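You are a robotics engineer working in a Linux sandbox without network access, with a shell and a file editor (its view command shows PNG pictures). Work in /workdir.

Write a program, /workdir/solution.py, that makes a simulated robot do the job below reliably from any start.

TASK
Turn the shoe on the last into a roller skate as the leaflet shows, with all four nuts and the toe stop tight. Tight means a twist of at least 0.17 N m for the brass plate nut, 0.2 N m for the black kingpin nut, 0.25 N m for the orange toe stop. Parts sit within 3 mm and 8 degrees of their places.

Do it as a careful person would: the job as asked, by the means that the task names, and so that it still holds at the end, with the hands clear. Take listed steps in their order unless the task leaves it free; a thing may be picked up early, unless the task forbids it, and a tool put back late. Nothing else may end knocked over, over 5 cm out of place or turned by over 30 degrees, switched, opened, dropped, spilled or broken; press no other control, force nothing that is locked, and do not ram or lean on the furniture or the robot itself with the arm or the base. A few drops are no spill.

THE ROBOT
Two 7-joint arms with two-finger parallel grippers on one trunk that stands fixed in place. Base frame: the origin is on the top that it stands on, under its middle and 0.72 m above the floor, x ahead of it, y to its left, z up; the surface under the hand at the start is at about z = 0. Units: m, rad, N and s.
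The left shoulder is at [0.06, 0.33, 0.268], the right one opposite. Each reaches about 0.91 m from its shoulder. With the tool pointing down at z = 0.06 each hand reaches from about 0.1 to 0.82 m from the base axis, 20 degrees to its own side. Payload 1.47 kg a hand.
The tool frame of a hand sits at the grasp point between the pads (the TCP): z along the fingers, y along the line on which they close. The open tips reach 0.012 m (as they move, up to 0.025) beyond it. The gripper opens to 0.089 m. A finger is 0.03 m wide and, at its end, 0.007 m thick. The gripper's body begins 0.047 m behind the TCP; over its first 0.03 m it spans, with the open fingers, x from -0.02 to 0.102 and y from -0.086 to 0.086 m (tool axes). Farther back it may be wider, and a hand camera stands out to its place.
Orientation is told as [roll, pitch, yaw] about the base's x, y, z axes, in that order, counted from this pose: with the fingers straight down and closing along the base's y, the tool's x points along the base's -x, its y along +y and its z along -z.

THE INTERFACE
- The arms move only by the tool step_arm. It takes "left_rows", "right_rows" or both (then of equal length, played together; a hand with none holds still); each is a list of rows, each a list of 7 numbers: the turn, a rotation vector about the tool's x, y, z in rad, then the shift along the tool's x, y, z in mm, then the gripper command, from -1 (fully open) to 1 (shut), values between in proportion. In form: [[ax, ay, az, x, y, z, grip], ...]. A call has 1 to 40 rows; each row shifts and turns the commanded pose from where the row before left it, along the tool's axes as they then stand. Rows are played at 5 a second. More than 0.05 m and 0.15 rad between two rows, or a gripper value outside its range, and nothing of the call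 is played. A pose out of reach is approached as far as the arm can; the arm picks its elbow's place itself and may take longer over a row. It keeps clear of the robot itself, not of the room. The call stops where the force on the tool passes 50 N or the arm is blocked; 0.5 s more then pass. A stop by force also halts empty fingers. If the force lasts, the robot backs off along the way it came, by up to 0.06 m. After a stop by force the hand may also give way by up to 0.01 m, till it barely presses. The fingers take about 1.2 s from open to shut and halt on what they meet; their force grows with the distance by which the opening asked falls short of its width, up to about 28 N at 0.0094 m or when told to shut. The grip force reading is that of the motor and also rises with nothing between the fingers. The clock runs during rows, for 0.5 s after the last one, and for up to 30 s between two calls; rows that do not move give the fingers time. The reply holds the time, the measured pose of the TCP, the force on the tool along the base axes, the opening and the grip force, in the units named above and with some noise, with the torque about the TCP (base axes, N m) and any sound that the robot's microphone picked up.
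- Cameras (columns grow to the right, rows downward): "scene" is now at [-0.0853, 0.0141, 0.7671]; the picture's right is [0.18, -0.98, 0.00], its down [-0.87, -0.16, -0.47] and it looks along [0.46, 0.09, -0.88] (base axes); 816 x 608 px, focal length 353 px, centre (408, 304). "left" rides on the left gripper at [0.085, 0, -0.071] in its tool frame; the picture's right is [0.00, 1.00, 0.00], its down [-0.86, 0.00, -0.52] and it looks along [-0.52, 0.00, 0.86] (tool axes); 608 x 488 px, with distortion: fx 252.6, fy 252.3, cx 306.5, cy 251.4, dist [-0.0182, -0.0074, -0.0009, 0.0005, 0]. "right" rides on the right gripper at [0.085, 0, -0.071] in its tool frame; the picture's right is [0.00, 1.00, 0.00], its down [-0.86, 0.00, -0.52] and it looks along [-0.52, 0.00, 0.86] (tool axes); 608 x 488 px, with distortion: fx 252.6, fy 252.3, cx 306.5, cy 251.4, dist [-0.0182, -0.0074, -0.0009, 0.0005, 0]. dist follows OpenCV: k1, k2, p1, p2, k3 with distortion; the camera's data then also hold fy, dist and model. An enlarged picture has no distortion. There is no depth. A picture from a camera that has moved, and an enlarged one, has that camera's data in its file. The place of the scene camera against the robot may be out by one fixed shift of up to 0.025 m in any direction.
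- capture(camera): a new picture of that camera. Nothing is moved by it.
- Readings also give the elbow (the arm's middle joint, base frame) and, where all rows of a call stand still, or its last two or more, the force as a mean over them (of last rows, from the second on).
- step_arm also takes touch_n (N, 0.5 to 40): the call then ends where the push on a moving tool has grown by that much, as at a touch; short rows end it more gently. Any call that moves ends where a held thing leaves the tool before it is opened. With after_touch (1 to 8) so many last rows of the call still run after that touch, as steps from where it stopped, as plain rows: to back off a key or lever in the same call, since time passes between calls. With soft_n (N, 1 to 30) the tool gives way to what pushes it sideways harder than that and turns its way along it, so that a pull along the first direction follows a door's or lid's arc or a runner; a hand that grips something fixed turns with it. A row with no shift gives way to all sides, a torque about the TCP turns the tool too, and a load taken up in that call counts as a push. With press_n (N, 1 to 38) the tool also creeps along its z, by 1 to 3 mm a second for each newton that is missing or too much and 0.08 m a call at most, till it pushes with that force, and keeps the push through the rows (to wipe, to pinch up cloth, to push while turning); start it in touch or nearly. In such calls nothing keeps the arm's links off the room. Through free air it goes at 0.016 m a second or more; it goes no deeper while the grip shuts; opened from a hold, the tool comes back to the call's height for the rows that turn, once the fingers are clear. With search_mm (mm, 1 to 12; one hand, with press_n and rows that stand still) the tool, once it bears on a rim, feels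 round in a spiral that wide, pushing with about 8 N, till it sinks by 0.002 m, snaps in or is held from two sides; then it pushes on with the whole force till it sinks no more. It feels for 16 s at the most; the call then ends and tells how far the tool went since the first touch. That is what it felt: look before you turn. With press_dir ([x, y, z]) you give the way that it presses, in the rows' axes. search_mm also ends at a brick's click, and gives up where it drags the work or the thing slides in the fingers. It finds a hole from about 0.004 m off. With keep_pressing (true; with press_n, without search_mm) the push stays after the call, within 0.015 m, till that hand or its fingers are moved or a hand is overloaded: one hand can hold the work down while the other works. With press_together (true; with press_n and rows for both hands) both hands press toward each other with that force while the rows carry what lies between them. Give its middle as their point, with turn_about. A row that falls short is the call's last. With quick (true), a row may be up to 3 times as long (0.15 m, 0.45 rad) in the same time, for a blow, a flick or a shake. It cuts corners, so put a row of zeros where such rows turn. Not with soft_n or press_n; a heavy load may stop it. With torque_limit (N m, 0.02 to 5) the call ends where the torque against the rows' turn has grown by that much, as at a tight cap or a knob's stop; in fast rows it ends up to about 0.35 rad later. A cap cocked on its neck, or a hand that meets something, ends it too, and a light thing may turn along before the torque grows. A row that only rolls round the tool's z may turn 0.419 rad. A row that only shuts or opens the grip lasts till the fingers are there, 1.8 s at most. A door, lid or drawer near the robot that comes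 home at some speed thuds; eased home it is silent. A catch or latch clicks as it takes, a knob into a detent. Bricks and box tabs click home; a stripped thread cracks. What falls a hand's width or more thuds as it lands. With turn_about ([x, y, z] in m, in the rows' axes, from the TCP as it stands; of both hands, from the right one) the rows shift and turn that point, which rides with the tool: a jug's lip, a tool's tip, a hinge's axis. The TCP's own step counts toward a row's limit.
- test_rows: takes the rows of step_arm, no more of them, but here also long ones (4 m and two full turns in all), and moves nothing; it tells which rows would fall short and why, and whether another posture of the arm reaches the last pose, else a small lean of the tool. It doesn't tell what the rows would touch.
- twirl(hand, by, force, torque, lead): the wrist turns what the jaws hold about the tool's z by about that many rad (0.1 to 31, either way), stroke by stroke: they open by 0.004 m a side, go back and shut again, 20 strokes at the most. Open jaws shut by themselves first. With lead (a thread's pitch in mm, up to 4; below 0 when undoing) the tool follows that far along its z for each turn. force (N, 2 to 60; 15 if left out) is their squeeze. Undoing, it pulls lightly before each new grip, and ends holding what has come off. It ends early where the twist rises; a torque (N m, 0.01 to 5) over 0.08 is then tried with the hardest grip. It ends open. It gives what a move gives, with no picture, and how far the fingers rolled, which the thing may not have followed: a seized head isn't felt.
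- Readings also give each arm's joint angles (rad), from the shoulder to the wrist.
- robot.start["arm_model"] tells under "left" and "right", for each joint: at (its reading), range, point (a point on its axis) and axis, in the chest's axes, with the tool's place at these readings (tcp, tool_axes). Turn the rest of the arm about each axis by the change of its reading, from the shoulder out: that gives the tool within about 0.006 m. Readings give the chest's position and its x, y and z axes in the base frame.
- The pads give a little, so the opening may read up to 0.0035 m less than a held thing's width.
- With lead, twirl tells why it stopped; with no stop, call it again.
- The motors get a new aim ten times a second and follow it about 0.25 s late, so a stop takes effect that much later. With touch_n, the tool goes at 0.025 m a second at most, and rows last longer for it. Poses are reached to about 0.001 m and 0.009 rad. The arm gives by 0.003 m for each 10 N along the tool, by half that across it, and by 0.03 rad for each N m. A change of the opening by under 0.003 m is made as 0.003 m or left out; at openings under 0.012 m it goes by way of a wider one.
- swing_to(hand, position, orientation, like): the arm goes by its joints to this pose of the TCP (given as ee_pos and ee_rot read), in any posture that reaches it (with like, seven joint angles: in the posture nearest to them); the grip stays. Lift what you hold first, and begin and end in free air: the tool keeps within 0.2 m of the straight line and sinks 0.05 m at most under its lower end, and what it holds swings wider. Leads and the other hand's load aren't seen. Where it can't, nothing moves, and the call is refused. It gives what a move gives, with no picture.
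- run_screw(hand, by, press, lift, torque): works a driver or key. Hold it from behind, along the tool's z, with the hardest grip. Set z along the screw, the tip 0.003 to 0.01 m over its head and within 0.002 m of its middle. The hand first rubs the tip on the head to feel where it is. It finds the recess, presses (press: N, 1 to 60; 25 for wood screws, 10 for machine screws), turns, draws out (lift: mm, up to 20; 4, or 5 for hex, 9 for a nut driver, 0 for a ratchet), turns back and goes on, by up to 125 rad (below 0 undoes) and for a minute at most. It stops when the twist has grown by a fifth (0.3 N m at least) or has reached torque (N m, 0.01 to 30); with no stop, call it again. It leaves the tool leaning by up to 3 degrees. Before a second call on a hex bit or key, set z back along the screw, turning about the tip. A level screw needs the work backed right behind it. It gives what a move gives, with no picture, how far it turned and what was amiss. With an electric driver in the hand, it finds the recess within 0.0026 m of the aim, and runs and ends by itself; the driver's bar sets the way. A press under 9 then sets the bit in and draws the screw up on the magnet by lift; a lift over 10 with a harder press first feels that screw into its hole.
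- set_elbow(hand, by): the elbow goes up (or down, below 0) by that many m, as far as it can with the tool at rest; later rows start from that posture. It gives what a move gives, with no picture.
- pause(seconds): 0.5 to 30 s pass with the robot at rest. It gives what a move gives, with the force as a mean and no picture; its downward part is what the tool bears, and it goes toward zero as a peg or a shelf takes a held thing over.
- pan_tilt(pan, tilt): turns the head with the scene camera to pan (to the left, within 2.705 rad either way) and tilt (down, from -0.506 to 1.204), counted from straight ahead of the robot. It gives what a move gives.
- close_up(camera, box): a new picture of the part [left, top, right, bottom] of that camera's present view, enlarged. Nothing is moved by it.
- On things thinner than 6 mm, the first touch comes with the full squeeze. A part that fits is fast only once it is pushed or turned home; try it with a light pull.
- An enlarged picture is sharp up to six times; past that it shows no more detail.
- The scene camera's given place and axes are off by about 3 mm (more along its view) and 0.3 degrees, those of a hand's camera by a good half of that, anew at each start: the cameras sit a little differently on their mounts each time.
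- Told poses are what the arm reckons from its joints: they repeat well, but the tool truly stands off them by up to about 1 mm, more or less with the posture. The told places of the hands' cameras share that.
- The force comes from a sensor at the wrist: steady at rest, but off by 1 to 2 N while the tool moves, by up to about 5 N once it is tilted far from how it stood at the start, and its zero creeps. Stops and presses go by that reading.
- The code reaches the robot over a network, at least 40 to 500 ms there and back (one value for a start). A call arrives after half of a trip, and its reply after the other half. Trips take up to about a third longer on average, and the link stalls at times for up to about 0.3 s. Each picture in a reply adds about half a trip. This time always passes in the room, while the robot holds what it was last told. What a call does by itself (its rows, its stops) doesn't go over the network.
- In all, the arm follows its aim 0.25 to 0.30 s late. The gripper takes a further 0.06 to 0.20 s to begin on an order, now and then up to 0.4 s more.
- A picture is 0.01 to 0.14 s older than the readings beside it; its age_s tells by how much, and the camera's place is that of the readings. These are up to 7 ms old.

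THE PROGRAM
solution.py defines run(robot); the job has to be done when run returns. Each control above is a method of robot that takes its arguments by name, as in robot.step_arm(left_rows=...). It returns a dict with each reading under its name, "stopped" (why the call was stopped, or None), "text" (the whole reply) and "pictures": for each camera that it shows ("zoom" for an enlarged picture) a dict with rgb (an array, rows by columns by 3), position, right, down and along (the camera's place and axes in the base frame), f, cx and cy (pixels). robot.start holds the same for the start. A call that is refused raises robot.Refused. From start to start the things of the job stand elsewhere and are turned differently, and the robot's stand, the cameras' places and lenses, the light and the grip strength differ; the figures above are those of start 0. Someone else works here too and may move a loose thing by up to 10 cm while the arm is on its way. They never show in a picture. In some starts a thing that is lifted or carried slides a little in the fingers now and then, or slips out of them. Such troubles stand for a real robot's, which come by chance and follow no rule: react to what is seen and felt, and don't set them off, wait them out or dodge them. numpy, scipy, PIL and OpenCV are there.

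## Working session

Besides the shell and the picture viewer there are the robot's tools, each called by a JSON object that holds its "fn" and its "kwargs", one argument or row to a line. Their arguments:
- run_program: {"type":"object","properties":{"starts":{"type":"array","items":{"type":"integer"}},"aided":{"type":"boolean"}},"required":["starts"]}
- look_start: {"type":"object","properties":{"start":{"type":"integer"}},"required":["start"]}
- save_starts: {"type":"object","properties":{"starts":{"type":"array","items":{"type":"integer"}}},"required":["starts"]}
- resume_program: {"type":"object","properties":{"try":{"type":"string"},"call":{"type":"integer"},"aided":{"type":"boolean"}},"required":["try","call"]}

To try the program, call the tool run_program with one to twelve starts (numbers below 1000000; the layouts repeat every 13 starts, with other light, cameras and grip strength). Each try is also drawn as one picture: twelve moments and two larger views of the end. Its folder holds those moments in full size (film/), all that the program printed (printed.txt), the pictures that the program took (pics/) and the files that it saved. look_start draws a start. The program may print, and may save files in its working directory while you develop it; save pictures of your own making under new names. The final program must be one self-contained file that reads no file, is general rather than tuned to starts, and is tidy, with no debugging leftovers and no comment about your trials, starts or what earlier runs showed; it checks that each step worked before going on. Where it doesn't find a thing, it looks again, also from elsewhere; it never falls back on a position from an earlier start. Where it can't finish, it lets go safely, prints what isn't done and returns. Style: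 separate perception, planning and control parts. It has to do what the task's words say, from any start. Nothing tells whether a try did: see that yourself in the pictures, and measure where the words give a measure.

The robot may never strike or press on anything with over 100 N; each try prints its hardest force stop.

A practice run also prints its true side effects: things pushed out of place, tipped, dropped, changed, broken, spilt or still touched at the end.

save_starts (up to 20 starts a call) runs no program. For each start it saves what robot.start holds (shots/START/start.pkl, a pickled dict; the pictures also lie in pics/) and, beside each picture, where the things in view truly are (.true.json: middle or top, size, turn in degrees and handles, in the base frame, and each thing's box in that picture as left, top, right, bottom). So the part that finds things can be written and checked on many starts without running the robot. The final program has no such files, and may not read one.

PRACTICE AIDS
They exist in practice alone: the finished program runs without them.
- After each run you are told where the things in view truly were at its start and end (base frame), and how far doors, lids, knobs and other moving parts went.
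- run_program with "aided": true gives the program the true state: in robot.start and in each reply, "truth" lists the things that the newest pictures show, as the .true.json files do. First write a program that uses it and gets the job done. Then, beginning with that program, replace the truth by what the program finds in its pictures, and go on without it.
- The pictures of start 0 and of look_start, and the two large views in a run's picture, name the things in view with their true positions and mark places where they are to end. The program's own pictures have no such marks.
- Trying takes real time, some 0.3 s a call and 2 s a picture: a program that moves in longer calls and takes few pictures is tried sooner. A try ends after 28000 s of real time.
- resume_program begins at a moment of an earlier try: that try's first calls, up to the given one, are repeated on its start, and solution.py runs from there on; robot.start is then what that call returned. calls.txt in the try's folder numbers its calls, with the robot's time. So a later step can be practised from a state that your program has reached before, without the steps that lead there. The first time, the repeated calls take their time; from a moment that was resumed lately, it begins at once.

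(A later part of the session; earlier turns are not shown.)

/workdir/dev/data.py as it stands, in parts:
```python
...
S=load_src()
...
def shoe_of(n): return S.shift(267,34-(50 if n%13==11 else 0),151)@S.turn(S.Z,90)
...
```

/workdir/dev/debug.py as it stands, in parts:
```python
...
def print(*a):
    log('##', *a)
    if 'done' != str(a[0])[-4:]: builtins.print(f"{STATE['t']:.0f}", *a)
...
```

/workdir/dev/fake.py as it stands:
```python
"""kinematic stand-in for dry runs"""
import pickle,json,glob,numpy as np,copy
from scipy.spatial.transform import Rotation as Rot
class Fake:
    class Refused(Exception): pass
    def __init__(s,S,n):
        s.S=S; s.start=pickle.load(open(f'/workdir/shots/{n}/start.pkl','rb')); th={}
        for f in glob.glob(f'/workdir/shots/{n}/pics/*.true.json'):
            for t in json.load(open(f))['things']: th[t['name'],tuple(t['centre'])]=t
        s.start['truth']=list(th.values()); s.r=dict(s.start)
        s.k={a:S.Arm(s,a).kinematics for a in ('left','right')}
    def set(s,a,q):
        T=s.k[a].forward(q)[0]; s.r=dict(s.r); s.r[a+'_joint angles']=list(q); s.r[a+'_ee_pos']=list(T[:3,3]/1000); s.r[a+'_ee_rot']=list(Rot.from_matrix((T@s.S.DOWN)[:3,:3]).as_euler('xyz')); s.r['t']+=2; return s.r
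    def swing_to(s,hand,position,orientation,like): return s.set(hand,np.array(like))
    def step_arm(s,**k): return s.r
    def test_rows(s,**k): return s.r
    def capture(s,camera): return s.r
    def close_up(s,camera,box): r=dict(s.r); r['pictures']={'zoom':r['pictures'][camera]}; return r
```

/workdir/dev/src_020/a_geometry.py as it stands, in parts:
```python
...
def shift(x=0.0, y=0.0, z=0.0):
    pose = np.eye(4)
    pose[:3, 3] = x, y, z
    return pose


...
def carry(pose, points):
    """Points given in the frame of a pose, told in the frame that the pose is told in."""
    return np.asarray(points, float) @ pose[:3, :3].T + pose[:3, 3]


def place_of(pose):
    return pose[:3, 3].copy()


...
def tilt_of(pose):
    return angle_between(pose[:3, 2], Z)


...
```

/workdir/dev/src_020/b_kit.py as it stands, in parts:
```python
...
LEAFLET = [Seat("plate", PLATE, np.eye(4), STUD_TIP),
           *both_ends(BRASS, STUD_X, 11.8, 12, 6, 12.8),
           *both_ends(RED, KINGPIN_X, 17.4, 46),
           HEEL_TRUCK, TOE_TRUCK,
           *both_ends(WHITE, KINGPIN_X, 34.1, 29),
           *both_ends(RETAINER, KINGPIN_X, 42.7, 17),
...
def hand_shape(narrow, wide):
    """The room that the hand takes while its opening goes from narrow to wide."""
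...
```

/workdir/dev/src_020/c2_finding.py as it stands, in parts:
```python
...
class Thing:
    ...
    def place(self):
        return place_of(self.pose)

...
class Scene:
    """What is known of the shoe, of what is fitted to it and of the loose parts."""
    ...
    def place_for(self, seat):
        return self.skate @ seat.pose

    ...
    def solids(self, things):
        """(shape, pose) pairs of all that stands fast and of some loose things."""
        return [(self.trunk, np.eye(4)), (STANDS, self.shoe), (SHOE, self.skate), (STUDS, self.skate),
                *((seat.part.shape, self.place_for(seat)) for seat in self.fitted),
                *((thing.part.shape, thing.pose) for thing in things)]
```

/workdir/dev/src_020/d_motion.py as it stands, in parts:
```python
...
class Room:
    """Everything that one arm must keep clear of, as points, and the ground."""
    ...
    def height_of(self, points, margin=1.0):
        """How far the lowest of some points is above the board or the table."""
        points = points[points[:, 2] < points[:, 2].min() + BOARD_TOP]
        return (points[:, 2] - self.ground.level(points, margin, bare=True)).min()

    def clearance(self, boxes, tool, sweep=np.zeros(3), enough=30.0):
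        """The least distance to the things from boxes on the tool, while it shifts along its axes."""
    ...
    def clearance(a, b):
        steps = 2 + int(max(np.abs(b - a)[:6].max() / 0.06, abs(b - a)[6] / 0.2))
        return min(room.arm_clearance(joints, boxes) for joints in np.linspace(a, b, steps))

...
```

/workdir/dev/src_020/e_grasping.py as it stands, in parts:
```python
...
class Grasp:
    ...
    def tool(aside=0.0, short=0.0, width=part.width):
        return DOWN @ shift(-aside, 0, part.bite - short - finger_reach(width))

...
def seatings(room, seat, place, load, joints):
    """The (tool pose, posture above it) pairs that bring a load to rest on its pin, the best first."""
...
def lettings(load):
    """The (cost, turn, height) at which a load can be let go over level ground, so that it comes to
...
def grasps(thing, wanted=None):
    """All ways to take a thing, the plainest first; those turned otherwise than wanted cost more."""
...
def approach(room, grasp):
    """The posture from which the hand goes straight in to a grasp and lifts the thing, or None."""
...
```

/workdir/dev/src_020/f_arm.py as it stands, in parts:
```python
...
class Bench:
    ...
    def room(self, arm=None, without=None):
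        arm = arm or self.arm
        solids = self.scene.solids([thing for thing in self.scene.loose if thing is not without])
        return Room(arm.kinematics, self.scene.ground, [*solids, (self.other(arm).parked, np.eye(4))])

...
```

{"fn": "run_program", "kwargs": {
  "starts": [77,78,79,80,81,82,83,84,85,86,87,88],
  "aided": true
}}

```text
start 77: the program ran to its end; ended at 2503 s after 1609 calls; force stops 0; side effects: none; picture: runs/020_start77/film.png
truly, at the start (base frame, m): blue skate plate middle [0.412, 0.053, 0.049], turned 90.0 degrees; red truck cushion middle [0.36, 0.029, 0.017], turned -32.0 degrees; skate truck middle [0.222, -0.208, 0.035], turned -125.0 degrees; white truck cushion middle [0.464, 0.433, 0.017], turned -76.0 degrees; cushion retainer middle [0.287, 0.369, 0.021], turned 90.0 degrees; red truck cushion middle [0.253, 0.248, 0.017], turned 138.0 degrees; skate truck middle [0.415, -0.395, 0.025], turned 90.0 degrees; white truck cushion middle [0.197, 0.323, 0.017], turned -169.0 degrees; cushion retainer middle [0.287, 0.431, 0.021], turned 90.0 degrees; green toe spacer middle [0.465, -0.089, 0.016], turned 48.0 degrees; brass plate nut middle [0.22, 0.443, 0.017], turned -48.0 degrees; black kingpin nut middle [0.35, 0.414, 0.017], turned -87.0 degrees; brass plate nut middle [0.371, 0.315, 0.017], turned -81.0 degrees; black kingpin nut middle [0.199, 0.236, 0.017], turned -132.0 degrees; orange toe stop middle [0.461, -0.261, 0.027], turned -93.0 degrees; skate shoe middle [0.267, 0.05, 0.09], turned 90.0 degrees
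truly, at the end (base frame, m): blue skate plate middle [0.266, 0.058, 0.179], turned 90.0 degrees; red truck cushion middle [0.267, 0.094, 0.169], turned 44.0 degrees; skate truck middle [0.267, 0.112, 0.187], turned 90.0 degrees; white truck cushion middle [0.266, 0.093, 0.186], turned -78.0 degrees; cushion retainer middle [0.266, -0.023, 0.194], turned 180.0 degrees; red truck cushion middle [0.266, -0.022, 0.169], turned 166.0 degrees; skate truck middle [0.265, -0.041, 0.187], turned -91.0 degrees; cushion retainer middle [0.301, 0.06, 0.153], turned -138.0 degrees; green toe spacer middle [0.465, -0.089, 0.016], turned 48.0 degrees; brass plate nut middle [0.266, 0.056, 0.162], turned -59.0 degrees; black kingpin nut middle [0.35, 0.414, 0.017], turned -87.0 degrees; brass plate nut middle [0.266, 0.014, 0.162], turned -91.0 degrees; black kingpin nut middle [0.199, 0.236, 0.017], turned -132.0 degrees; orange toe stop middle [0.461, -0.261, 0.027], turned -93.0 degrees; skate shoe middle [0.266, 0.051, 0.09], turned 90.0 degrees; skate board middle [0.317, 0.05, 0.018], turned 90.0 degrees
716 truck at the heel: the truck left the fingers
975 retainer at the heel: the retainer left the fingers
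1070 retainer at the toe: the retainer left the fingers
1181 retainer at the toe: there is no way to take the retainer
1232 retainer at the toe: there is no way to take the retainer
1646 retainer at the toe: there is no way to take the retainer
1698 retainer at the toe: there is no way to take the retainer
2121 retainer at the toe: there is no way to take the retainer
2174 retainer at the toe: there is no way to take the retainer
t', 2700): raise TimeoutError('dev time limit')
                                              ^^^^^^^^^^^^^^^^^^^^^^^^^^^^^^^^^^^^
TimeoutError: dev time limit

end 2502.4 cpu 935

start 78: the program ran to its end; ended at 2140 s after 1724 calls; force stops 0; side effects: skate spacer on the floor; picture: runs/020_start78/film.png
truly, at the start (base frame, m): blue skate plate middle [0.412, 0.053, 0.049], turned 90.0 degrees; red truck cushion middle [0.221, 0.477, 0.012], turned -29.0 degrees; skate truck middle [0.369, -0.18, 0.035], turned 179.0 degrees; white truck cushion middle [0.347, 0.223, 0.017], turned -102.0 degrees; cushion retainer middle [0.287, 0.369, 0.021], turned 90.0 degrees; red truck cushion middle [0.346, 0.457, 0.017], turned 14.0 degrees; skate truck middle [0.438, -0.351, 0.033], turned -87.0 degrees; white truck cushion middle [0.36, 0.132, 0.017], turned -119.0 degrees; cushion retainer middle [0.287, 0.431, 0.021], turned 90.0 degrees; green toe spacer middle [0.454, -0.178, 0.016], turned 37.0 degrees; brass plate nut middle [0.221, 0.366, 0.017], turned -152.0 degrees; black kingpin nut middle [0.285, 0.313, 0.017], turned -151.0 degrees; brass plate nut middle [0.175, 0.22, 0.017], turned -104.0 degrees; black kingpin nut middle [0.28, 0.228, 0.017], turned -38.0 degrees; orange toe stop middle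 [0.24, -0.265, 0.027], turned 165.0 degrees; skate shoe middle [0.267, 0.05, 0.09], turned 90.0 degrees
truly, at the end (base frame, m): blue skate plate middle [0.268, 0.057, 0.179], turned 90.0 degrees; red truck cushion middle [0.268, 0.091, 0.168], turned -38.0 degrees; skate truck middle [0.269, -0.043, 0.186], turned -90.0 degrees; white truck cushion middle [0.268, -0.024, 0.185], turned -22.0 degrees; cushion retainer middle [0.268, -0.023, 0.194], turned 14.0 degrees; red truck cushion middle [0.269, -0.024, 0.168], turned -17.0 degrees; skate truck middle [0.268, 0.112, 0.186], turned 90.0 degrees; white truck cushion middle [0.267, 0.092, 0.185], turned 152.0 degrees; cushion retainer middle [0.268, 0.091, 0.194], turned -6.0 degrees; brass plate nut middle [0.268, 0.013, 0.162], turned -166.0 degrees; black kingpin nut middle [0.268, 0.092, 0.203], turned -151.0 degrees; brass plate nut middle [0.268, 0.055, 0.162], turned -145.0 degrees; black kingpin nut middle [0.269, -0.024, 0.203], turned -45.0 degrees; orange toe stop middle [0.24, -0.265, 0.027], turned 165.0 degrees
643 truck at the heel: the truck left the fingers
1010 retainer at the toe: the retainer left the fingers
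1047 black nut at the heel: the black nut left the fingers
1201 black nut at the toe: the black nut is no longer where it was seen
1423 green spacer: the green spacer left the fingers
1665 green spacer: no green spacer is to be found
1887 green spacer: no green spacer is to be found
2135 green spacer: no green spacer is to be found
2135 Stopped: the green spacer could not be fitted.
2135 Not done: green spacer, toe stop.
end 2140.2 cpu 464

start 79: the program ran to its end; ended at 676 s after 357 calls; force stops 0; side effects: none; picture: runs/020_start79/film.png
truly, at the start (base frame, m): blue skate plate middle [0.412, 0.053, 0.049], turned 90.0 degrees; red truck cushion middle [0.332, 0.435, 0.017], turned -45.0 degrees; skate truck middle [0.201, -0.201, 0.035], turned 10.0 degrees; white truck cushion middle [0.474, 0.014, 0.012], turned -125.0 degrees; cushion retainer middle [0.287, 0.369, 0.021], turned 90.0 degrees; red truck cushion middle [0.477, 0.36, 0.011], turned 82.0 degrees; skate truck middle [0.269, -0.357, 0.038], turned -65.0 degrees; white truck cushion middle [0.181, 0.292, 0.017], turned 139.0 degrees; cushion retainer middle [0.287, 0.431, 0.021], turned 90.0 degrees; green toe spacer middle [0.455, -0.201, 0.016], turned 135.0 degrees; brass plate nut middle [0.36, 0.18, 0.017], turned -64.0 degrees; black kingpin nut middle [0.474, 0.238, 0.013], turned 90.0 degrees; brass plate nut middle [0.364, 0.297, 0.017], turned -96.0 degrees; black kingpin nut middle [0.18, 0.238, 0.017], turned -19.0 degrees; orange toe stop middle [0.388, -0.34, 0.027], turned -66.0 degrees; skate shoe middle [0.267, 0.05, 0.09], turned 90.0 degrees
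truly, at the end (base frame, m): blue skate plate middle [0.267, 0.057, 0.179], turned 91.0 degrees; red truck cushion middle [0.267, -0.024, 0.169], turned -121.0 degrees; skate truck middle [0.201, -0.201, 0.035], turned 10.0 degrees; white truck cushion middle [0.474, 0.014, 0.012], turned -126.0 degrees; cushion retainer middle [0.287, 0.369, 0.021], turned 90.0 degrees; red truck cushion middle [0.267, 0.093, 0.169], turned 154.0 degrees; skate truck middle [0.269, -0.357, 0.037], turned -64.0 degrees; white truck cushion middle [0.181, 0.292, 0.017], turned 139.0 degrees; cushion retainer middle [0.287, 0.431, 0.021], turned 90.0 degrees; green toe spacer middle [0.455, -0.201, 0.016], turned 135.0 degrees; brass plate nut middle [0.267, 0.055, 0.162], turned 94.0 degrees; black kingpin nut middle [0.475, 0.238, 0.013], turned 90.0 degrees; brass plate nut middle [0.267, 0.013, 0.162], turned -107.0 degrees; black kingpin nut middle [0.18, 0.238, 0.017], turned -19.0 degrees; orange toe stop middle [0.388, -0.34, 0.027], turned -66.0 degrees
138 plate: the plate left the fingers
239 brass nut at the heel: the jaws did not get the brass nut
384 brass nut at the toe: the brass nut is no longer where it was seen
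end 675.9 cpu 143

start 80: the program ran to its end; ended at 2278 s after 1899 calls; force stops 0; side effects: none; picture: runs/020_start80/film.png
truly, at the start (base frame, m): blue skate plate middle [0.412, 0.053, 0.049], turned 90.0 degrees; red truck cushion middle [0.203, 0.292, 0.017], turned 139.0 degrees; skate truck middle [0.272, -0.181, 0.038], turned 90.0 degrees; white truck cushion middle [0.459, 0.281, 0.017], turned 137.0 degrees; cushion retainer middle [0.287, 0.369, 0.021], turned 90.0 degrees; red truck cushion middle [0.24, 0.396, 0.017], turned 64.0 degrees; skate truck middle [0.298, -0.359, 0.034], turned 91.0 degrees; white truck cushion middle [0.332, 0.369, 0.017], turned 19.0 degrees; cushion retainer middle [0.287, 0.431, 0.021], turned 90.0 degrees; green toe spacer middle [0.184, -0.127, 0.016], turned 84.0 degrees; brass plate nut middle [0.364, 0.484, 0.01], turned 179.0 degrees; black kingpin nut middle [0.385, 0.23, 0.017], turned 37.0 degrees; brass plate nut middle [0.431, 0.406, 0.017], turned -152.0 degrees; black kingpin nut middle [0.442, 0.349, 0.017], turned -121.0 degrees; orange toe stop middle [0.42, -0.362, 0.027], turned -30.0 degrees; skate shoe middle [0.267, 0.05, 0.09], turned 90.0 degrees
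truly, at the end (base frame, m): blue skate plate middle [0.268, 0.056, 0.179], turned 90.0 degrees; red truck cushion middle [0.268, -0.025, 0.169], turned 95.0 degrees; skate truck middle [0.269, -0.044, 0.187], turned -90.0 degrees; white truck cushion middle [0.267, 0.09, 0.186], turned -92.0 degrees; cushion retainer middle [0.288, 0.101, 0.194], turned 175.0 degrees; red truck cushion middle [0.267, 0.091, 0.169], turned 123.0 degrees; skate truck middle [0.268, 0.109, 0.187], turned 90.0 degrees; cushion retainer middle [0.269, -0.026, 0.194], turned 180.0 degrees; green toe spacer middle [0.184, -0.127, 0.016], turned 84.0 degrees; brass plate nut middle [0.268, 0.055, 0.162], turned -34.0 degrees; black kingpin nut middle [0.385, 0.23, 0.017], turned 37.0 degrees; brass plate nut middle [0.268, 0.013, 0.162], turned -147.0 degrees; black kingpin nut middle [0.442, 0.349, 0.017], turned -121.0 degrees; orange toe stop middle [0.42, -0.362, 0.027], turned -30.0 degrees
158 brass nut at the heel: the brass nut left the fingers
337 brass nut at the toe: the brass nut left the fingers
401 brass nut at the toe: the brass nut does not come to rest where it should
463 brass nut at the toe: the jaws did not get the brass nut
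483 brass nut at the toe: the brass nut is no longer where it was seen
972 brass nut at the toe: the brass nut does not come to rest where it should
1407 white cushion at the heel: the white cushion left the fingers
1488 white cushion at the toe: the white cushion left the fingers
1710 retainer at the toe: the retainer left the fingers
1995 retainer at the toe: no retainer is to be found
2269 retainer at the toe: no retainer is to be found
2269 Stopped: the retainer at the toe could not be fitted.
2269 Not done: retainer at the toe, black nut at the heel, black nut at the toe, green spacer, toe stop.
end 2277.7 cpu 719

start 81: the program ran to its end; ended at 1529 s after 756 calls; force stops 0; side effects: none; picture: runs/020_start81/film.png
truly, at the start (base frame, m): blue skate plate middle [0.412, 0.053, 0.049], turned 90.0 degrees; red truck cushion middle [0.231, 0.384, 0.017], turned 168.0 degrees; skate truck middle [0.314, -0.264, 0.035], turned 11.0 degrees; white truck cushion middle [0.415, 0.449, 0.017], turned -154.0 degrees; cushion retainer middle [0.287, 0.369, 0.021], turned 90.0 degrees; red truck cushion middle [0.464, 0.175, 0.017], turned -41.0 degrees; skate truck middle [0.222, -0.313, 0.035], turned 174.0 degrees; white truck cushion middle [0.434, 0.226, 0.017], turned -105.0 degrees; cushion retainer middle [0.287, 0.431, 0.021], turned 90.0 degrees; green toe spacer middle [0.211, -0.216, 0.016], turned -35.0 degrees; brass plate nut middle [0.36, 0.347, 0.017], turned 76.0 degrees; black kingpin nut middle [0.176, 0.311, 0.017], turned -5.0 degrees; brass plate nut middle [0.463, -0.033, 0.017], turned -171.0 degrees; black kingpin nut middle [0.402, 0.372, 0.017], turned -161.0 degrees; orange toe stop middle [0.296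, -0.156, 0.027], turned 86.0 degrees; skate shoe middle [0.267, 0.05, 0.09], turned 90.0 degrees
truly, at the end (base frame, m): blue skate plate middle [0.264, 0.058, 0.179], turned 91.0 degrees; red truck cushion middle [0.265, -0.023, 0.168], turned 94.0 degrees; skate truck middle [0.265, -0.042, 0.186], turned -89.0 degrees; white truck cushion middle [0.265, -0.024, 0.185], turned 102.0 degrees; cushion retainer middle [0.264, 0.093, 0.194], turned 166.0 degrees; red truck cushion middle [0.263, 0.093, 0.168], turned -72.0 degrees; skate truck middle [0.264, 0.111, 0.186], turned 91.0 degrees; white truck cushion middle [0.264, 0.093, 0.185], turned -38.0 degrees; cushion retainer middle [0.265, -0.024, 0.194], turned -179.0 degrees; green toe spacer middle [0.262, 0.164, 0.161], turned -34.0 degrees; brass plate nut middle [0.264, 0.014, 0.162], turned 51.0 degrees; black kingpin nut middle [0.265, -0.023, 0.203], turned -11.0 degrees; brass plate nut middle [0.264, 0.056, 0.162], turned -150.0 degrees; black kingpin nut middle [0.264, 0.093, 0.203], turned -165.0 degrees; orange toe stop middle [0.263, 0.165, 0.182], turned 76.0 degrees
590 truck at the heel: the truck left the fingers
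1183 black nut at the toe: the black nut left the fingers
end 1528.8 cpu 231

start 82: the program ran to its end; ended at 1713 s after 1034 calls; force stops 0; side effects: none; picture: runs/020_start82/film.png
truly, at the start (base frame, m): blue skate plate middle [0.412, 0.053, 0.049], turned 90.0 degrees; red truck cushion middle [0.364, 0.195, 0.017], turned -160.0 degrees; skate truck middle [0.205, -0.18, 0.035], turned 139.0 degrees; white truck cushion middle [0.331, 0.3, 0.017], turned -46.0 degrees; cushion retainer middle [0.287, 0.369, 0.021], turned 90.0 degrees; red truck cushion middle [0.463, 0.16, 0.017], turned -174.0 degrees; skate truck middle [0.335, -0.381, 0.031], turned 117.0 degrees; white truck cushion middle [0.213, 0.251, 0.017], turned 51.0 degrees; cushion retainer middle [0.287, 0.431, 0.021], turned 90.0 degrees; green toe spacer middle [0.303, -0.241, 0.016], turned 133.0 degrees; brass plate nut middle [0.183, 0.322, 0.017], turned 24.0 degrees; black kingpin nut middle [0.373, 0.401, 0.017], turned 7.0 degrees; brass plate nut middle [0.228, 0.307, 0.017], turned 118.0 degrees; black kingpin nut middle [0.396, 0.468, 0.017], turned -110.0 degrees; orange toe stop middle [0.442, -0.287, 0.027], turned 62.0 degrees; skate shoe middle [0.267, 0.05, 0.09], turned 90.0 degrees
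truly, at the end (base frame, m): blue skate plate middle [0.267, 0.057, 0.179], turned 90.0 degrees; red truck cushion middle [0.367, 0.2, 0.017], turned -153.0 degrees; skate truck middle [0.205, -0.18, 0.035], turned 139.0 degrees; white truck cushion middle [0.331, 0.3, 0.017], turned -46.0 degrees; cushion retainer middle [0.287, 0.369, 0.021], turned 90.0 degrees; red truck cushion middle [0.463, 0.16, 0.017], turned -174.0 degrees; skate truck middle [0.335, -0.381, 0.031], turned 117.0 degrees; white truck cushion middle [0.213, 0.251, 0.017], turned 51.0 degrees; cushion retainer middle [0.287, 0.431, 0.021], turned 90.0 degrees; green toe spacer middle [0.303, -0.241, 0.016], turned 133.0 degrees; brass plate nut middle [0.267, 0.013, 0.162], turned 45.0 degrees; black kingpin nut middle [0.373, 0.401, 0.017], turned 7.0 degrees; brass plate nut middle [0.339, 0.121, 0.017], turned -176.0 degrees; black kingpin nut middle [0.396, 0.468, 0.017], turned -110.0 degrees; orange toe stop middle [0.442, -0.287, 0.027], turned 62.0 degrees; skate shoe middle [0.267, 0.05, 0.09], turned 90.0 degrees
154 plate: the plate left the fingers
266 brass nut at the heel: the brass nut is no longer where it was seen
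487 brass nut at the toe: the brass nut left the fingers
516 brass nut at the toe: there is no way to take the brass nut
575 brass nut at the toe: there is no way to take the brass nut
1092 brass nut at the toe: there is no way to take the brass nut
1152 brass nut at the toe: there is no way to take the brass nut
1679 brass nut at the toe: there is no way to take the brass nut
t', 2700): raise TimeoutError('dev time limit')
                                              ^^^^^^^^^^^^^^^^^^^^^^^^^^^^^^^^^^^^
TimeoutError: dev time limit

end 1712.6 cpu 746

start 83: the program ran to its end; ended at 2509 s after 1503 calls; force stops 0; side effects: none; picture: runs/020_start83/film.png
truly, at the start (base frame, m): blue skate plate middle [0.412, 0.053, 0.049], turned 90.0 degrees; red truck cushion middle [0.484, 0.393, 0.011], turned 85.0 degrees; skate truck middle [0.258, -0.171, 0.035], turned -45.0 degrees; white truck cushion middle [0.175, 0.102, 0.017], turned -7.0 degrees; cushion retainer middle [0.287, 0.369, 0.021], turned 90.0 degrees; red truck cushion middle [0.235, 0.478, 0.012], turned -112.0 degrees; skate truck middle [0.355, -0.399, 0.025], turned 92.0 degrees; white truck cushion middle [0.371, 0.258, 0.017], turned -6.0 degrees; cushion retainer middle [0.287, 0.431, 0.021], turned 90.0 degrees; green toe spacer middle [0.378, -0.154, 0.016], turned 128.0 degrees; brass plate nut middle [0.477, 0.074, 0.011], turned -100.0 degrees; black kingpin nut middle [0.264, 0.319, 0.017], turned 77.0 degrees; brass plate nut middle [0.426, 0.456, 0.017], turned 7.0 degrees; black kingpin nut middle [0.431, 0.228, 0.017], turned 18.0 degrees; orange toe stop middle [0.215, -0.321, 0.027], turned 149.0 degrees; skate shoe middle [0.267, 0.05, 0.09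], turned 90.0 degrees
truly, at the end (base frame, m): blue skate plate middle [0.267, 0.055, 0.179], turned 92.0 degrees; red truck cushion middle [0.269, -0.025, 0.169], turned 58.0 degrees; skate truck middle [0.27, -0.046, 0.187], turned -88.0 degrees; white truck cushion middle [0.265, 0.091, 0.186], turned 92.0 degrees; cushion retainer middle [0.364, -0.025, 0.013], turned -43.0 degrees; red truck cushion middle [0.265, 0.091, 0.169], turned -106.0 degrees; skate truck middle [0.265, 0.109, 0.187], turned 92.0 degrees; white truck cushion middle [0.269, -0.025, 0.186], turned 16.0 degrees; cushion retainer middle [0.269, -0.026, 0.194], turned -178.0 degrees; green toe spacer middle [0.378, -0.154, 0.016], turned 128.0 degrees; brass plate nut middle [0.267, 0.054, 0.162], turned -81.0 degrees; black kingpin nut middle [0.264, 0.319, 0.017], turned 77.0 degrees; brass plate nut middle [0.267, 0.012, 0.162], turned -30.0 degrees; black kingpin nut middle [0.431, 0.228, 0.017], turned 18.0 degrees; orange toe stop middle [0.215, -0.321, 0.027], turned 149.0 degrees
960 retainer at the heel: the retainer left the fingers
1030 retainer at the toe: there is no way to take the retainer
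1083 retainer at the toe: there is no way to take the retainer
1556 retainer at the toe: there is no way to take the retainer
1610 retainer at the toe: there is no way to take the retainer
2076 retainer at the toe: there is no way to take the retainer
2133 retainer at the toe: there is no way to take the retainer
2307 retainer at the toe: the retainer is no longer where it was seen
t', 2700): raise TimeoutError('dev time limit')
                                              ^^^^^^^^^^^^^^^^^^^^^^^^^^^^^^^^^^^^
TimeoutError: dev time limit

end 2508.9 cpu 809

start 84: the program ran to its end; ended at 1608 s after 912 calls; force stops 0; side effects: none; picture: runs/020_start84/film.png
truly, at the start (base frame, m): blue skate plate middle [0.412, 0.053, 0.049], turned 90.0 degrees; red truck cushion middle [0.385, 0.422, 0.017], turned -156.0 degrees; skate truck middle [0.272, -0.181, 0.038], turned 90.0 degrees; white truck cushion middle [0.458, 0.289, 0.017], turned -169.0 degrees; cushion retainer middle [0.287, 0.369, 0.021], turned 90.0 degrees; red truck cushion middle [0.367, 0.153, 0.017], turned 177.0 degrees; skate truck middle [0.257, -0.403, 0.027], turned 106.0 degrees; white truck cushion middle [0.294, 0.236, 0.017], turned 63.0 degrees; cushion retainer middle [0.287, 0.431, 0.021], turned 90.0 degrees; green toe spacer middle [0.452, -0.336, 0.016], turned 87.0 degrees; brass plate nut middle [0.384, 0.292, 0.017], turned -60.0 degrees; black kingpin nut middle [0.196, 0.361, 0.017], turned -107.0 degrees; brass plate nut middle [0.428, 0.391, 0.017], turned 164.0 degrees; black kingpin nut middle [0.2, 0.46, 0.017], turned 94.0 degrees; orange toe stop middle [0.388, -0.346, 0.027], turned 109.0 degrees; skate shoe middle [0.267, 0.05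, 0.09], turned 90.0 degrees
truly, at the end (base frame, m): blue skate plate middle [0.265, 0.056, 0.179], turned 91.0 degrees; red truck cushion middle [0.266, -0.025, 0.168], turned -90.0 degrees; skate truck middle [0.264, 0.109, 0.186], turned 91.0 degrees; red truck cushion middle [0.264, 0.091, 0.168], turned -106.0 degrees; skate truck middle [0.267, -0.044, 0.186], turned -89.0 degrees; green toe spacer middle [0.263, 0.162, 0.161], turned -107.0 degrees; brass plate nut middle [0.265, 0.054, 0.162], turned -42.0 degrees; black kingpin nut middle [0.264, 0.091, 0.203], turned -115.0 degrees; brass plate nut middle [0.265, 0.012, 0.162], turned 159.0 degrees; black kingpin nut middle [0.267, -0.025, 0.203], turned 99.0 degrees; orange toe stop middle [0.262, 0.163, 0.182], turned 31.0 degrees
496 truck at the heel: the truck left the fingers
544 truck at the heel: the truck left the fingers
644 truck at the toe: the truck left the fingers
932 black nut at the heel: the black nut left the fingers
993 black nut at the heel: the black nut does not come to rest where it should
1353 green spacer: the green spacer left the fingers
end 1608.0 cpu 304

start 85: the program ran to its end; ended at 2097 s after 1291 calls; force stops 0; side effects: none; picture: runs/020_start85/film.png
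truly, at the start (base frame, m): blue skate plate middle [0.412, 0.053, 0.049], turned 90.0 degrees; red truck cushion middle [0.407, 0.468, 0.017], turned 80.0 degrees; skate truck middle [0.23, -0.335, 0.036], turned -93.0 degrees; white truck cushion middle [0.403, 0.27, 0.017], turned -134.0 degrees; cushion retainer middle [0.287, 0.369, 0.021], turned 90.0 degrees; red truck cushion middle [0.241, 0.434, 0.017], turned 77.0 degrees; skate truck middle [0.4, -0.377, 0.032], turned 112.0 degrees; white truck cushion middle [0.198, 0.277, 0.017], turned 29.0 degrees; cushion retainer middle [0.287, 0.431, 0.021], turned 90.0 degrees; green toe spacer middle [0.308, -0.141, 0.016], turned 101.0 degrees; brass plate nut middle [0.456, 0.18, 0.017], turned 92.0 degrees; black kingpin nut middle [0.458, 0.413, 0.017], turned -122.0 degrees; brass plate nut middle [0.172, 0.195, 0.017], turned -104.0 degrees; black kingpin nut middle [0.315, 0.266, 0.017], turned -126.0 degrees; orange toe stop middle [0.381, -0.236, 0.027], turned 118.0 degrees; skate shoe middle [0.267, 0.05, 0.09], turned 90.0 degrees
truly, at the end (base frame, m): blue skate plate middle [0.265, 0.057, 0.179], turned 90.0 degrees; red truck cushion middle [0.265, 0.092, 0.168], turned 58.0 degrees; skate truck middle [0.266, -0.042, 0.186], turned -90.0 degrees; white truck cushion middle [0.265, 0.093, 0.185], turned -77.0 degrees; cushion retainer middle [0.266, -0.024, 0.194], turned -2.0 degrees; red truck cushion middle [0.266, -0.024, 0.168], turned 153.0 degrees; skate truck middle [0.265, 0.112, 0.186], turned 89.0 degrees; white truck cushion middle [0.265, -0.024, 0.185], turned -31.0 degrees; cushion retainer middle [0.265, 0.092, 0.194], turned -2.0 degrees; green toe spacer middle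 [0.264, 0.164, 0.161], turned 146.0 degrees; brass plate nut middle [0.266, 0.056, 0.162], turned 80.0 degrees; black kingpin nut middle [0.265, 0.092, 0.203], turned -132.0 degrees; brass plate nut middle [0.266, 0.014, 0.162], turned 59.0 degrees; black kingpin nut middle [0.266, -0.024, 0.203], turned -134.0 degrees; orange toe stop middle [0.265, 0.164, 0.182], turned 121.0 degrees
162 brass nut at the heel: the jaws did not get the brass nut
364 brass nut at the toe: the brass nut is no longer where it was seen
612 truck at the heel: the truck left the fingers
808 truck at the toe: the truck left the fingers
912 truck at the toe: the fingers met something on their way to the truck
947 truck at the toe: the fingers met something on their way to the truck
1418 white cushion at the heel: the white cushion left the fingers
end 2096.7 cpu 568

start 86: the program ran to its end; ended at 1705 s after 1105 calls; force stops 0; side effects: none; picture: runs/020_start86/film.png
truly, at the start (base frame, m): blue skate plate middle [0.412, 0.053, 0.049], turned 90.0 degrees; red truck cushion middle [0.173, -0.043, 0.017], turned 35.0 degrees; skate truck middle [0.327, -0.143, 0.035], turned -105.0 degrees; white truck cushion middle [0.262, 0.304, 0.017], turned 14.0 degrees; cushion retainer middle [0.287, 0.369, 0.021], turned 90.0 degrees; red truck cushion middle [0.248, 0.397, 0.017], turned 76.0 degrees; skate truck middle [0.379, -0.32, 0.035], turned -27.0 degrees; white truck cushion middle [0.222, 0.468, 0.017], turned -151.0 degrees; cushion retainer middle [0.287, 0.431, 0.021], turned 90.0 degrees; green toe spacer middle [0.279, -0.269, 0.016], turned -135.0 degrees; brass plate nut middle [0.451, 0.386, 0.017], turned -73.0 degrees; black kingpin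 nut middle [0.177, 0.261, 0.017], turned 26.0 degrees; brass plate nut middle [0.176, 0.154, 0.017], turned 12.0 degrees; black kingpin nut middle [0.478, 0.209, 0.012], turned -90.0 degrees; orange toe stop middle [0.241, -0.436, 0.016], turned 135.0 degrees; skate shoe middle [0.267, 0.05, 0.09], turned 90.0 degrees
truly, at the end (base frame, m): blue skate plate middle [0.266, 0.056, 0.179], turned 90.0 degrees; red truck cushion middle [0.148, -0.059, 0.011], turned 63.0 degrees; skate truck middle [0.326, -0.143, 0.035], turned -105.0 degrees; white truck cushion middle [0.262, 0.304, 0.017], turned 14.0 degrees; cushion retainer middle [0.287, 0.369, 0.021], turned 90.0 degrees; red truck cushion middle [0.248, 0.397, 0.017], turned 76.0 degrees; skate truck middle [0.379, -0.32, 0.035], turned -27.0 degrees; white truck cushion middle [0.222, 0.468, 0.017], turned -151.0 degrees; cushion retainer middle [0.287, 0.431, 0.021], turned 90.0 degrees; green toe spacer middle [0.279, -0.269, 0.016], turned -135.0 degrees; brass plate nut middle [0.266, 0.013, 0.162], turned -104.0 degrees; black kingpin nut middle [0.177, 0.261, 0.017], turned 26.0 degrees; brass plate nut middle [0.176, 0.154, 0.017], turned 12.0 degrees; black kingpin nut middle [0.478, 0.209, 0.012], turned -90.0 degrees; orange toe stop middle [0.241, -0.436, 0.016], turned 135.0 degrees; skate shoe middle [0.266, 0.05, 0.09], turned 90.0 degrees
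135 plate: the plate left the fingers
193 plate: the plate left the fingers
230 plate: the plate is no longer where it was seen
424 brass nut at the heel: there is no way to take the brass nut
617 brass nut at the toe: there is no way to take the brass nut
1051 brass nut at the toe: there is no way to take the brass nut
1092 brass nut at the toe: there is no way to take the brass nut
1522 brass nut at the toe: there is no way to take the brass nut
1568 brass nut at the toe: there is no way to take the brass nut
t', 2700): raise TimeoutError('dev time limit')
                                              ^^^^^^^^^^^^^^^^^^^^^^^^^^^^^^^^^^^^
TimeoutError: dev time limit

end 1704.6 cpu 662

start 87: the program ran to its end; ended at 821 s after 463 calls; force stops 0; side effects: none; picture: runs/020_start87/film.png
truly, at the start (base frame, m): blue skate plate middle [0.412, 0.053, 0.049], turned 90.0 degrees; red truck cushion middle [0.337, 0.432, 0.017], turned 79.0 degrees; skate truck middle [0.207, -0.207, 0.035], turned -133.0 degrees; white truck cushion middle [0.461, 0.31, 0.017], turned -166.0 degrees; cushion retainer middle [0.287, 0.369, 0.021], turned 90.0 degrees; red truck cushion middle [0.284, 0.305, 0.017], turned -31.0 degrees; skate truck middle [0.316, -0.332, 0.035], turned 1.0 degrees; white truck cushion middle [0.182, 0.231, 0.017], turned -22.0 degrees; cushion retainer middle [0.287, 0.431, 0.021], turned 90.0 degrees; green toe spacer middle [0.241, -0.321, 0.016], turned -156.0 degrees; brass plate nut middle [0.304, 0.232, 0.017], turned 35.0 degrees; black kingpin nut middle [0.211, 0.421, 0.017], turned 61.0 degrees; brass plate nut middle [0.477, 0.141, 0.011], turned -169.0 degrees; black kingpin nut middle [0.216, 0.302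, 0.017], turned -97.0 degrees; orange toe stop middle [0.347, -0.161, 0.027], turned 90.0 degrees; skate shoe middle [0.267, 0.05, 0.09], turned 90.0 degrees
truly, at the end (base frame, m): blue skate plate middle [0.268, 0.058, 0.179], turned 90.0 degrees; red truck cushion middle [0.269, 0.093, 0.169], turned 127.0 degrees; skate truck middle [0.207, -0.207, 0.035], turned -133.0 degrees; white truck cushion middle [0.461, 0.31, 0.017], turned -166.0 degrees; cushion retainer middle [0.287, 0.369, 0.021], turned 90.0 degrees; red truck cushion middle [0.268, -0.023, 0.169], turned -48.0 degrees; skate truck middle [0.316, -0.332, 0.035], turned 1.0 degrees; white truck cushion middle [0.182, 0.231, 0.017], turned -22.0 degrees; cushion retainer middle [0.287, 0.431, 0.021], turned 90.0 degrees; green toe spacer middle [0.241, -0.321, 0.016], turned -156.0 degrees; brass plate nut middle [0.268, 0.013, 0.162], turned 24.0 degrees; black kingpin nut middle [0.211, 0.421, 0.017], turned 61.0 degrees; brass plate nut middle [0.268, 0.055, 0.162], turned -144.0 degrees; black kingpin nut middle [0.216, 0.302, 0.017], turned -97.0 degrees; orange toe stop middle [0.347, -0.161, 0.027], turned 90.0 degrees
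152 plate: the plate left the fingers
353 brass nut at the heel: the brass nut does not come to rest where it should
763 red cushion at the toe: the red cushion left the fingers
end 821.2 cpu 185

start 88: the program ran to its end; ended at 2501 s after 1789 calls; force stops 0; side effects: none; picture: runs/020_start88/film.png
truly, at the start (base frame, m): blue skate plate middle [0.412, 0.053, 0.049], turned 90.0 degrees; red truck cushion middle [0.44, 0.305, 0.017], turned 88.0 degrees; skate truck middle [0.193, -0.179, 0.035], turned -9.0 degrees; white truck cushion middle [0.221, 0.358, 0.017], turned 144.0 degrees; cushion retainer middle [0.287, 0.369, 0.021], turned 90.0 degrees; red truck cushion middle [0.39, 0.398, 0.017], turned -78.0 degrees; skate truck middle [0.389, -0.288, 0.035], turned -93.0 degrees; white truck cushion middle [0.201, 0.432, 0.017], turned -60.0 degrees; cushion retainer middle [0.287, 0.431, 0.021], turned 90.0 degrees; green toe spacer middle [0.305, -0.179, 0.016], turned 141.0 degrees; brass plate nut middle [0.463, 0.238, 0.017], turned 2.0 degrees; black kingpin nut middle [0.404, 0.463, 0.017], turned -151.0 degrees; brass plate nut middle [0.462, 0.369, 0.017], turned 178.0 degrees; black kingpin nut middle [0.387, 0.283, 0.017], turned -166.0 degrees; orange toe stop middle [0.372, -0.122, 0.027], turned -170.0 degrees; skate shoe middle [0.267, 0.05, 0.09], turned 90.0 degrees
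truly, at the end (base frame, m): blue skate plate middle [0.267, 0.058, 0.179], turned 90.0 degrees; red truck cushion middle [0.267, -0.023, 0.169], turned 146.0 degrees; skate truck middle [0.266, -0.043, 0.187], turned -91.0 degrees; cushion retainer middle [0.267, -0.023, 0.194], turned 0.0 degrees; red truck cushion middle [0.267, 0.093, 0.169], turned -79.0 degrees; skate truck middle [0.267, 0.112, 0.187], turned 91.0 degrees; white truck cushion middle [0.266, -0.024, 0.186], turned 16.0 degrees; cushion retainer middle [0.37, 0.14, 0.013], turned -91.0 degrees; green toe spacer middle [0.305, -0.179, 0.016], turned 141.0 degrees; brass plate nut middle [0.267, 0.014, 0.162], turned -7.0 degrees; black kingpin nut middle [0.404, 0.463, 0.017], turned -151.0 degrees; brass plate nut middle [0.267, 0.056, 0.162], turned -164.0 degrees; black kingpin nut middle [0.387, 0.283, 0.017], turned -166.0 degrees; orange toe stop middle [0.372, -0.122, 0.027], turned -170.0 degrees; skate shoe middle [0.267, 0.051, 0.09], turned 90.0 degrees; skate board middle [0.317, 0.05, 0.018], turned 90.0 degrees
596 truck at the heel: the truck left the fingers
880 truck at the toe: the truck left the fingers
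1129 white cushion at the toe: the white cushion left the fingers
1301 retainer at the heel: the retainer left the fingers
1324 retainer at the heel: there is no way to take the retainer
1409 retainer at the toe: there is no way to take the retainer
1759 retainer at the toe: there is no way to take the retainer
1811 retainer at the toe: there is no way to take the retainer
2159 retainer at the toe: there is no way to take the retainer
2211 retainer at the toe: there is no way to take the retainer
t', 2700): raise TimeoutError('dev time limit')
                                              ^^^^^^^^^^^^^^^^^^^^^^^^^^^^^^^^^^^^
TimeoutError: dev time limit

end 2500.8 cpu 941
```

```bash
cd /workdir/runs; for s in 77 83 88 82 86; do echo == $s; grep -E "FORCED|FLIPPED|MODE" 020_start$s/log.txt | cut -c1-100; grep -m1 -B40 "## .*no way to take" 020_start$s/log.txt | grep -E "identify|best_grasp|test|REFUSED" | tail -5 | cut -c1-170; done
```

```text
== 77
[156 238] ## MODE late
[373 713] ## FORCED DROP truck at the heel [ 373.1 -226.   276.6]
[503 972] ## FORCED DROP retainer at the heel [379.1 202.4 270. ]
[557 1067] ## FORCED DROP retainer at the toe [290.1 107.2 239.8]
[638 1169] identify 3 at [292.3  12.8 160. ] x1 -> None cpu 0.0
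[641 1181] identify 3 at [84.3 15.  20. ] x1 -> None cpu 0.0
[642 1181] identify 3 at [300.3  61.8 153.5] x1 -> retainer [300.3  60.7 153.5] tilt 0 hd 0 q 0.79 ERR [-0.7  0.7  0.5] true tilt 0 yaw -138.0 cpu 0.6
[642 1181] best_grasp L retainer None cpu 30.3
[642 1181] best_grasp R retainer None cpu 30.1
== 83
[76 136] ## MODE late
[454 957] ## FORCED DROP retainer at the heel [315.2  32.4 244.2]
[478 998] identify 3 at [287.1 429.8  21. ] x2 -> retainer [287.1 430.   21. ] tilt 0 hd 0 q 0.81 ERR [ 0.1 -1.   0. ] true tilt 0 yaw 90.0 cpu 0.5
[478 998] best_grasp L retainer c 1.1 at [290.1 430.   42.4] tilt 0 lean 0 held [ 3.   0.  21.4] op 38 cpu 0.9
[497 1030] identify 3 at [364.3 -26.8  13.5] x1 -> retainer [363.8 -26.1  13.5] tilt 0 hd 0 q 0.88 ERR [-0.2 -1.1  0.5] true tilt 0 yaw -43.0 cpu 0.3
[497 1030] best_grasp L retainer None cpu 24.3
[497 1030] best_grasp R retainer None cpu 24.9
== 88
[117 167] ## MODE late
[344 594] ## FORCED DROP truck at the heel [ 321.9 -102.   266.1]
[633 1127] ## FORCED DROP white cushion at the toe [318.5 174.9 250.5]
[713 1298] ## FORCED DROP retainer at the heel [369.6 141.3 260.8]
[704 1282] best_grasp L retainer c 1.2 at [291.6 432.3  42.4] tilt 0 lean 0 held [ 3.   0.  21.4] op 38 cpu 0.8
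[728 1320] identify 3 at [372.4 142.7  20. ] x1 -> retainer [372.3 141.8  13.5] tilt 0 hd 0 q 0.57 ERR [2.3 1.8 0.5] true tilt 0 yaw -91.0 cpu 0.3
[731 1324] identify 3 at [372.3 141.8  13.5] x1 -> retainer [372.4 141.3  13.5] tilt 0 hd 0 q 0.84 ERR [2.4 1.3 0.5] true tilt 0 yaw -91.0 cpu 0.3
[731 1324] best_grasp L retainer None cpu 20.6
[731 1324] best_grasp R retainer None cpu 21.0
== 82
[66 116] ## MODE early
[81 150] ## FORCED DROP plate [275.1   5.7 243.3]
[125 240] ## BELIEF FLIPPED
[224 484] ## FORCED DROP brass nut at the toe [315.2 149.5 264.8]
[241 508] identify 6 at [336.9 120.6  20. ] x1 -> brass nut [338.4 122.   17. ] tilt 0 hd 0 q 1.12 ERR [-0.6  1.   0. ] true tilt 0 yaw -176.0 cpu 0.3
[244 516] identify 6 at [338.4 122.   17. ] x1 -> brass nut [338.3 121.6  17. ] tilt 0 hd 0 q 0.94 ERR [-0.7  0.6  0. ] true tilt 0 yaw -176.0 cpu 0.2
[244 516] best_grasp L brass nut None cpu 20.6
[244 516] best_grasp R brass nut None cpu 20.0
== 86
[59 100] ## MODE early
[74 132] ## FORCED DROP plate [270.   23.9 231.8]
[186 362] ## BELIEF FLIPPED
[195 394] best_grasp L brass nut c 44.6 at [172.6 152.5  40.2] tilt 15 lean 165 held [ 3.   0.  23.2] op 33 cpu 9.4
[197 418]   . swing_to REFUSED it found no way there; nothing moved
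[200 420]   . swing_to REFUSED it found no way there; nothing moved
[204 424]   . swing_to REFUSED it found no way there; nothing moved
[204 424] best_grasp L brass nut None cpu 10.2
```

```bash
cd /workdir/dev; cat > t_why.py <<'E'
from t_chain import *
import collections
def why(k,pose,side=0,n=13,loose=()):
    seat=S.LEAFLET[k]; part=seat.part
    sc=S.Scene(shoe_of(n),[a.kinematics.shoulder for a in arms]); sc.fitted=S.LEAFLET[:k]; a=arms[side]
    th=S.Thing(part,pose); room=S.Room(a.kinematics,sc.ground,sc.solids(loose)+[(arms[1-side].parked,np.eye(4))])
    C=collections.Counter(); best=[]
    seq={}
    for g in S.grasps(th):
        if id(g.load) not in seq: seq[id(g.load)]='direct' if next(S.seatings(room,seat,sc.place_for(seat),g.load,a.parking),None) else 'let' if S.lettings(g.load) else None
        if seq[id(g.load)] is None: C['sequel']+=1; continue
        hand=S.hand_shape(round(g.load.width),round(g.opening))
        h=room.height_of(S.carry(g.tool,hand.skin))
        if h<=0.6: C['height']+=1; continue
        gap=room.clearance(hand.solids,g.tool,-60*S.Z,enough=8); best.append((round(gap,1),round(h,1),round(S.tilt_of(g.tool@S.DOWN)),g.load.place.round().tolist(),seq[id(g.load)]))
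        if gap<=2: C['gap']+=1; continue
        C['ok' if S.approach(room,g) is not None else 'reach']+=1
        if C['ok']>3: break
    print(seat.name,S.place_of(pose),dict(C),sorted(best)[::-1][:3])
if __name__=='__main__':
    why(10,S.shift(363.8,-26.1,13.5)); why(10,S.shift(400,300,13.5)); why(10,S.shift(300.3,60.7,153.5)); why(2,S.shift(338.3,121.6,17))
E
OMP_NUM_THREADS=1 python3 t_why.py
```

```text
retainer at the toe [363.8 -26.1  13.5] {'height': 7104, 'gap': 192} [(np.float64(0.0), np.float64(1.3), 0, [10.0, 0.0, 23.0], 'direct'), (np.float64(0.0), np.float64(1.3), 0, [10.0, 0.0, 23.0], 'direct'), (np.float64(0.0), np.float64(1.3), 0, [10.0, 0.0, 23.0], 'direct')]
retainer at the toe [400.  300.   13.5] {'height': 48, 'reach': 1, 'ok': 4} [(np.float64(8.0), np.float64(1.3), 0, [3.0, 0.0, 23.0], 'direct'), (np.float64(8.0), np.float64(1.3), 0, [3.0, 0.0, 23.0], 'direct'), (np.float64(8.0), np.float64(1.3), 0, [3.0, 0.0, 23.0], 'direct')]
retainer at the toe [300.3  60.7 153.5] {'gap': 7296} [(np.float64(0.0), np.float64(141.3), 0, [10.0, 0.0, 23.0], 'direct'), (np.float64(0.0), np.float64(141.3), 0, [10.0, 0.0, 23.0], 'direct'), (np.float64(0.0), np.float64(141.3), 0, [10.0, 0.0, 23.0], 'direct')]
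brass nut at the toe [338.3 121.6  17. ] {'gap': 1728, 'height': 5568} [(np.float64(0.9), np.float64(1.5), 37, [10.0, 0.0, 23.0], 'let'), (np.float64(0.9), np.float64(1.5), 37, [10.0, 0.0, 23.0], 'let'), (np.float64(0.1), np.float64(1.1), 45, [-10.0, 0.0, 23.0], 'let')]
```

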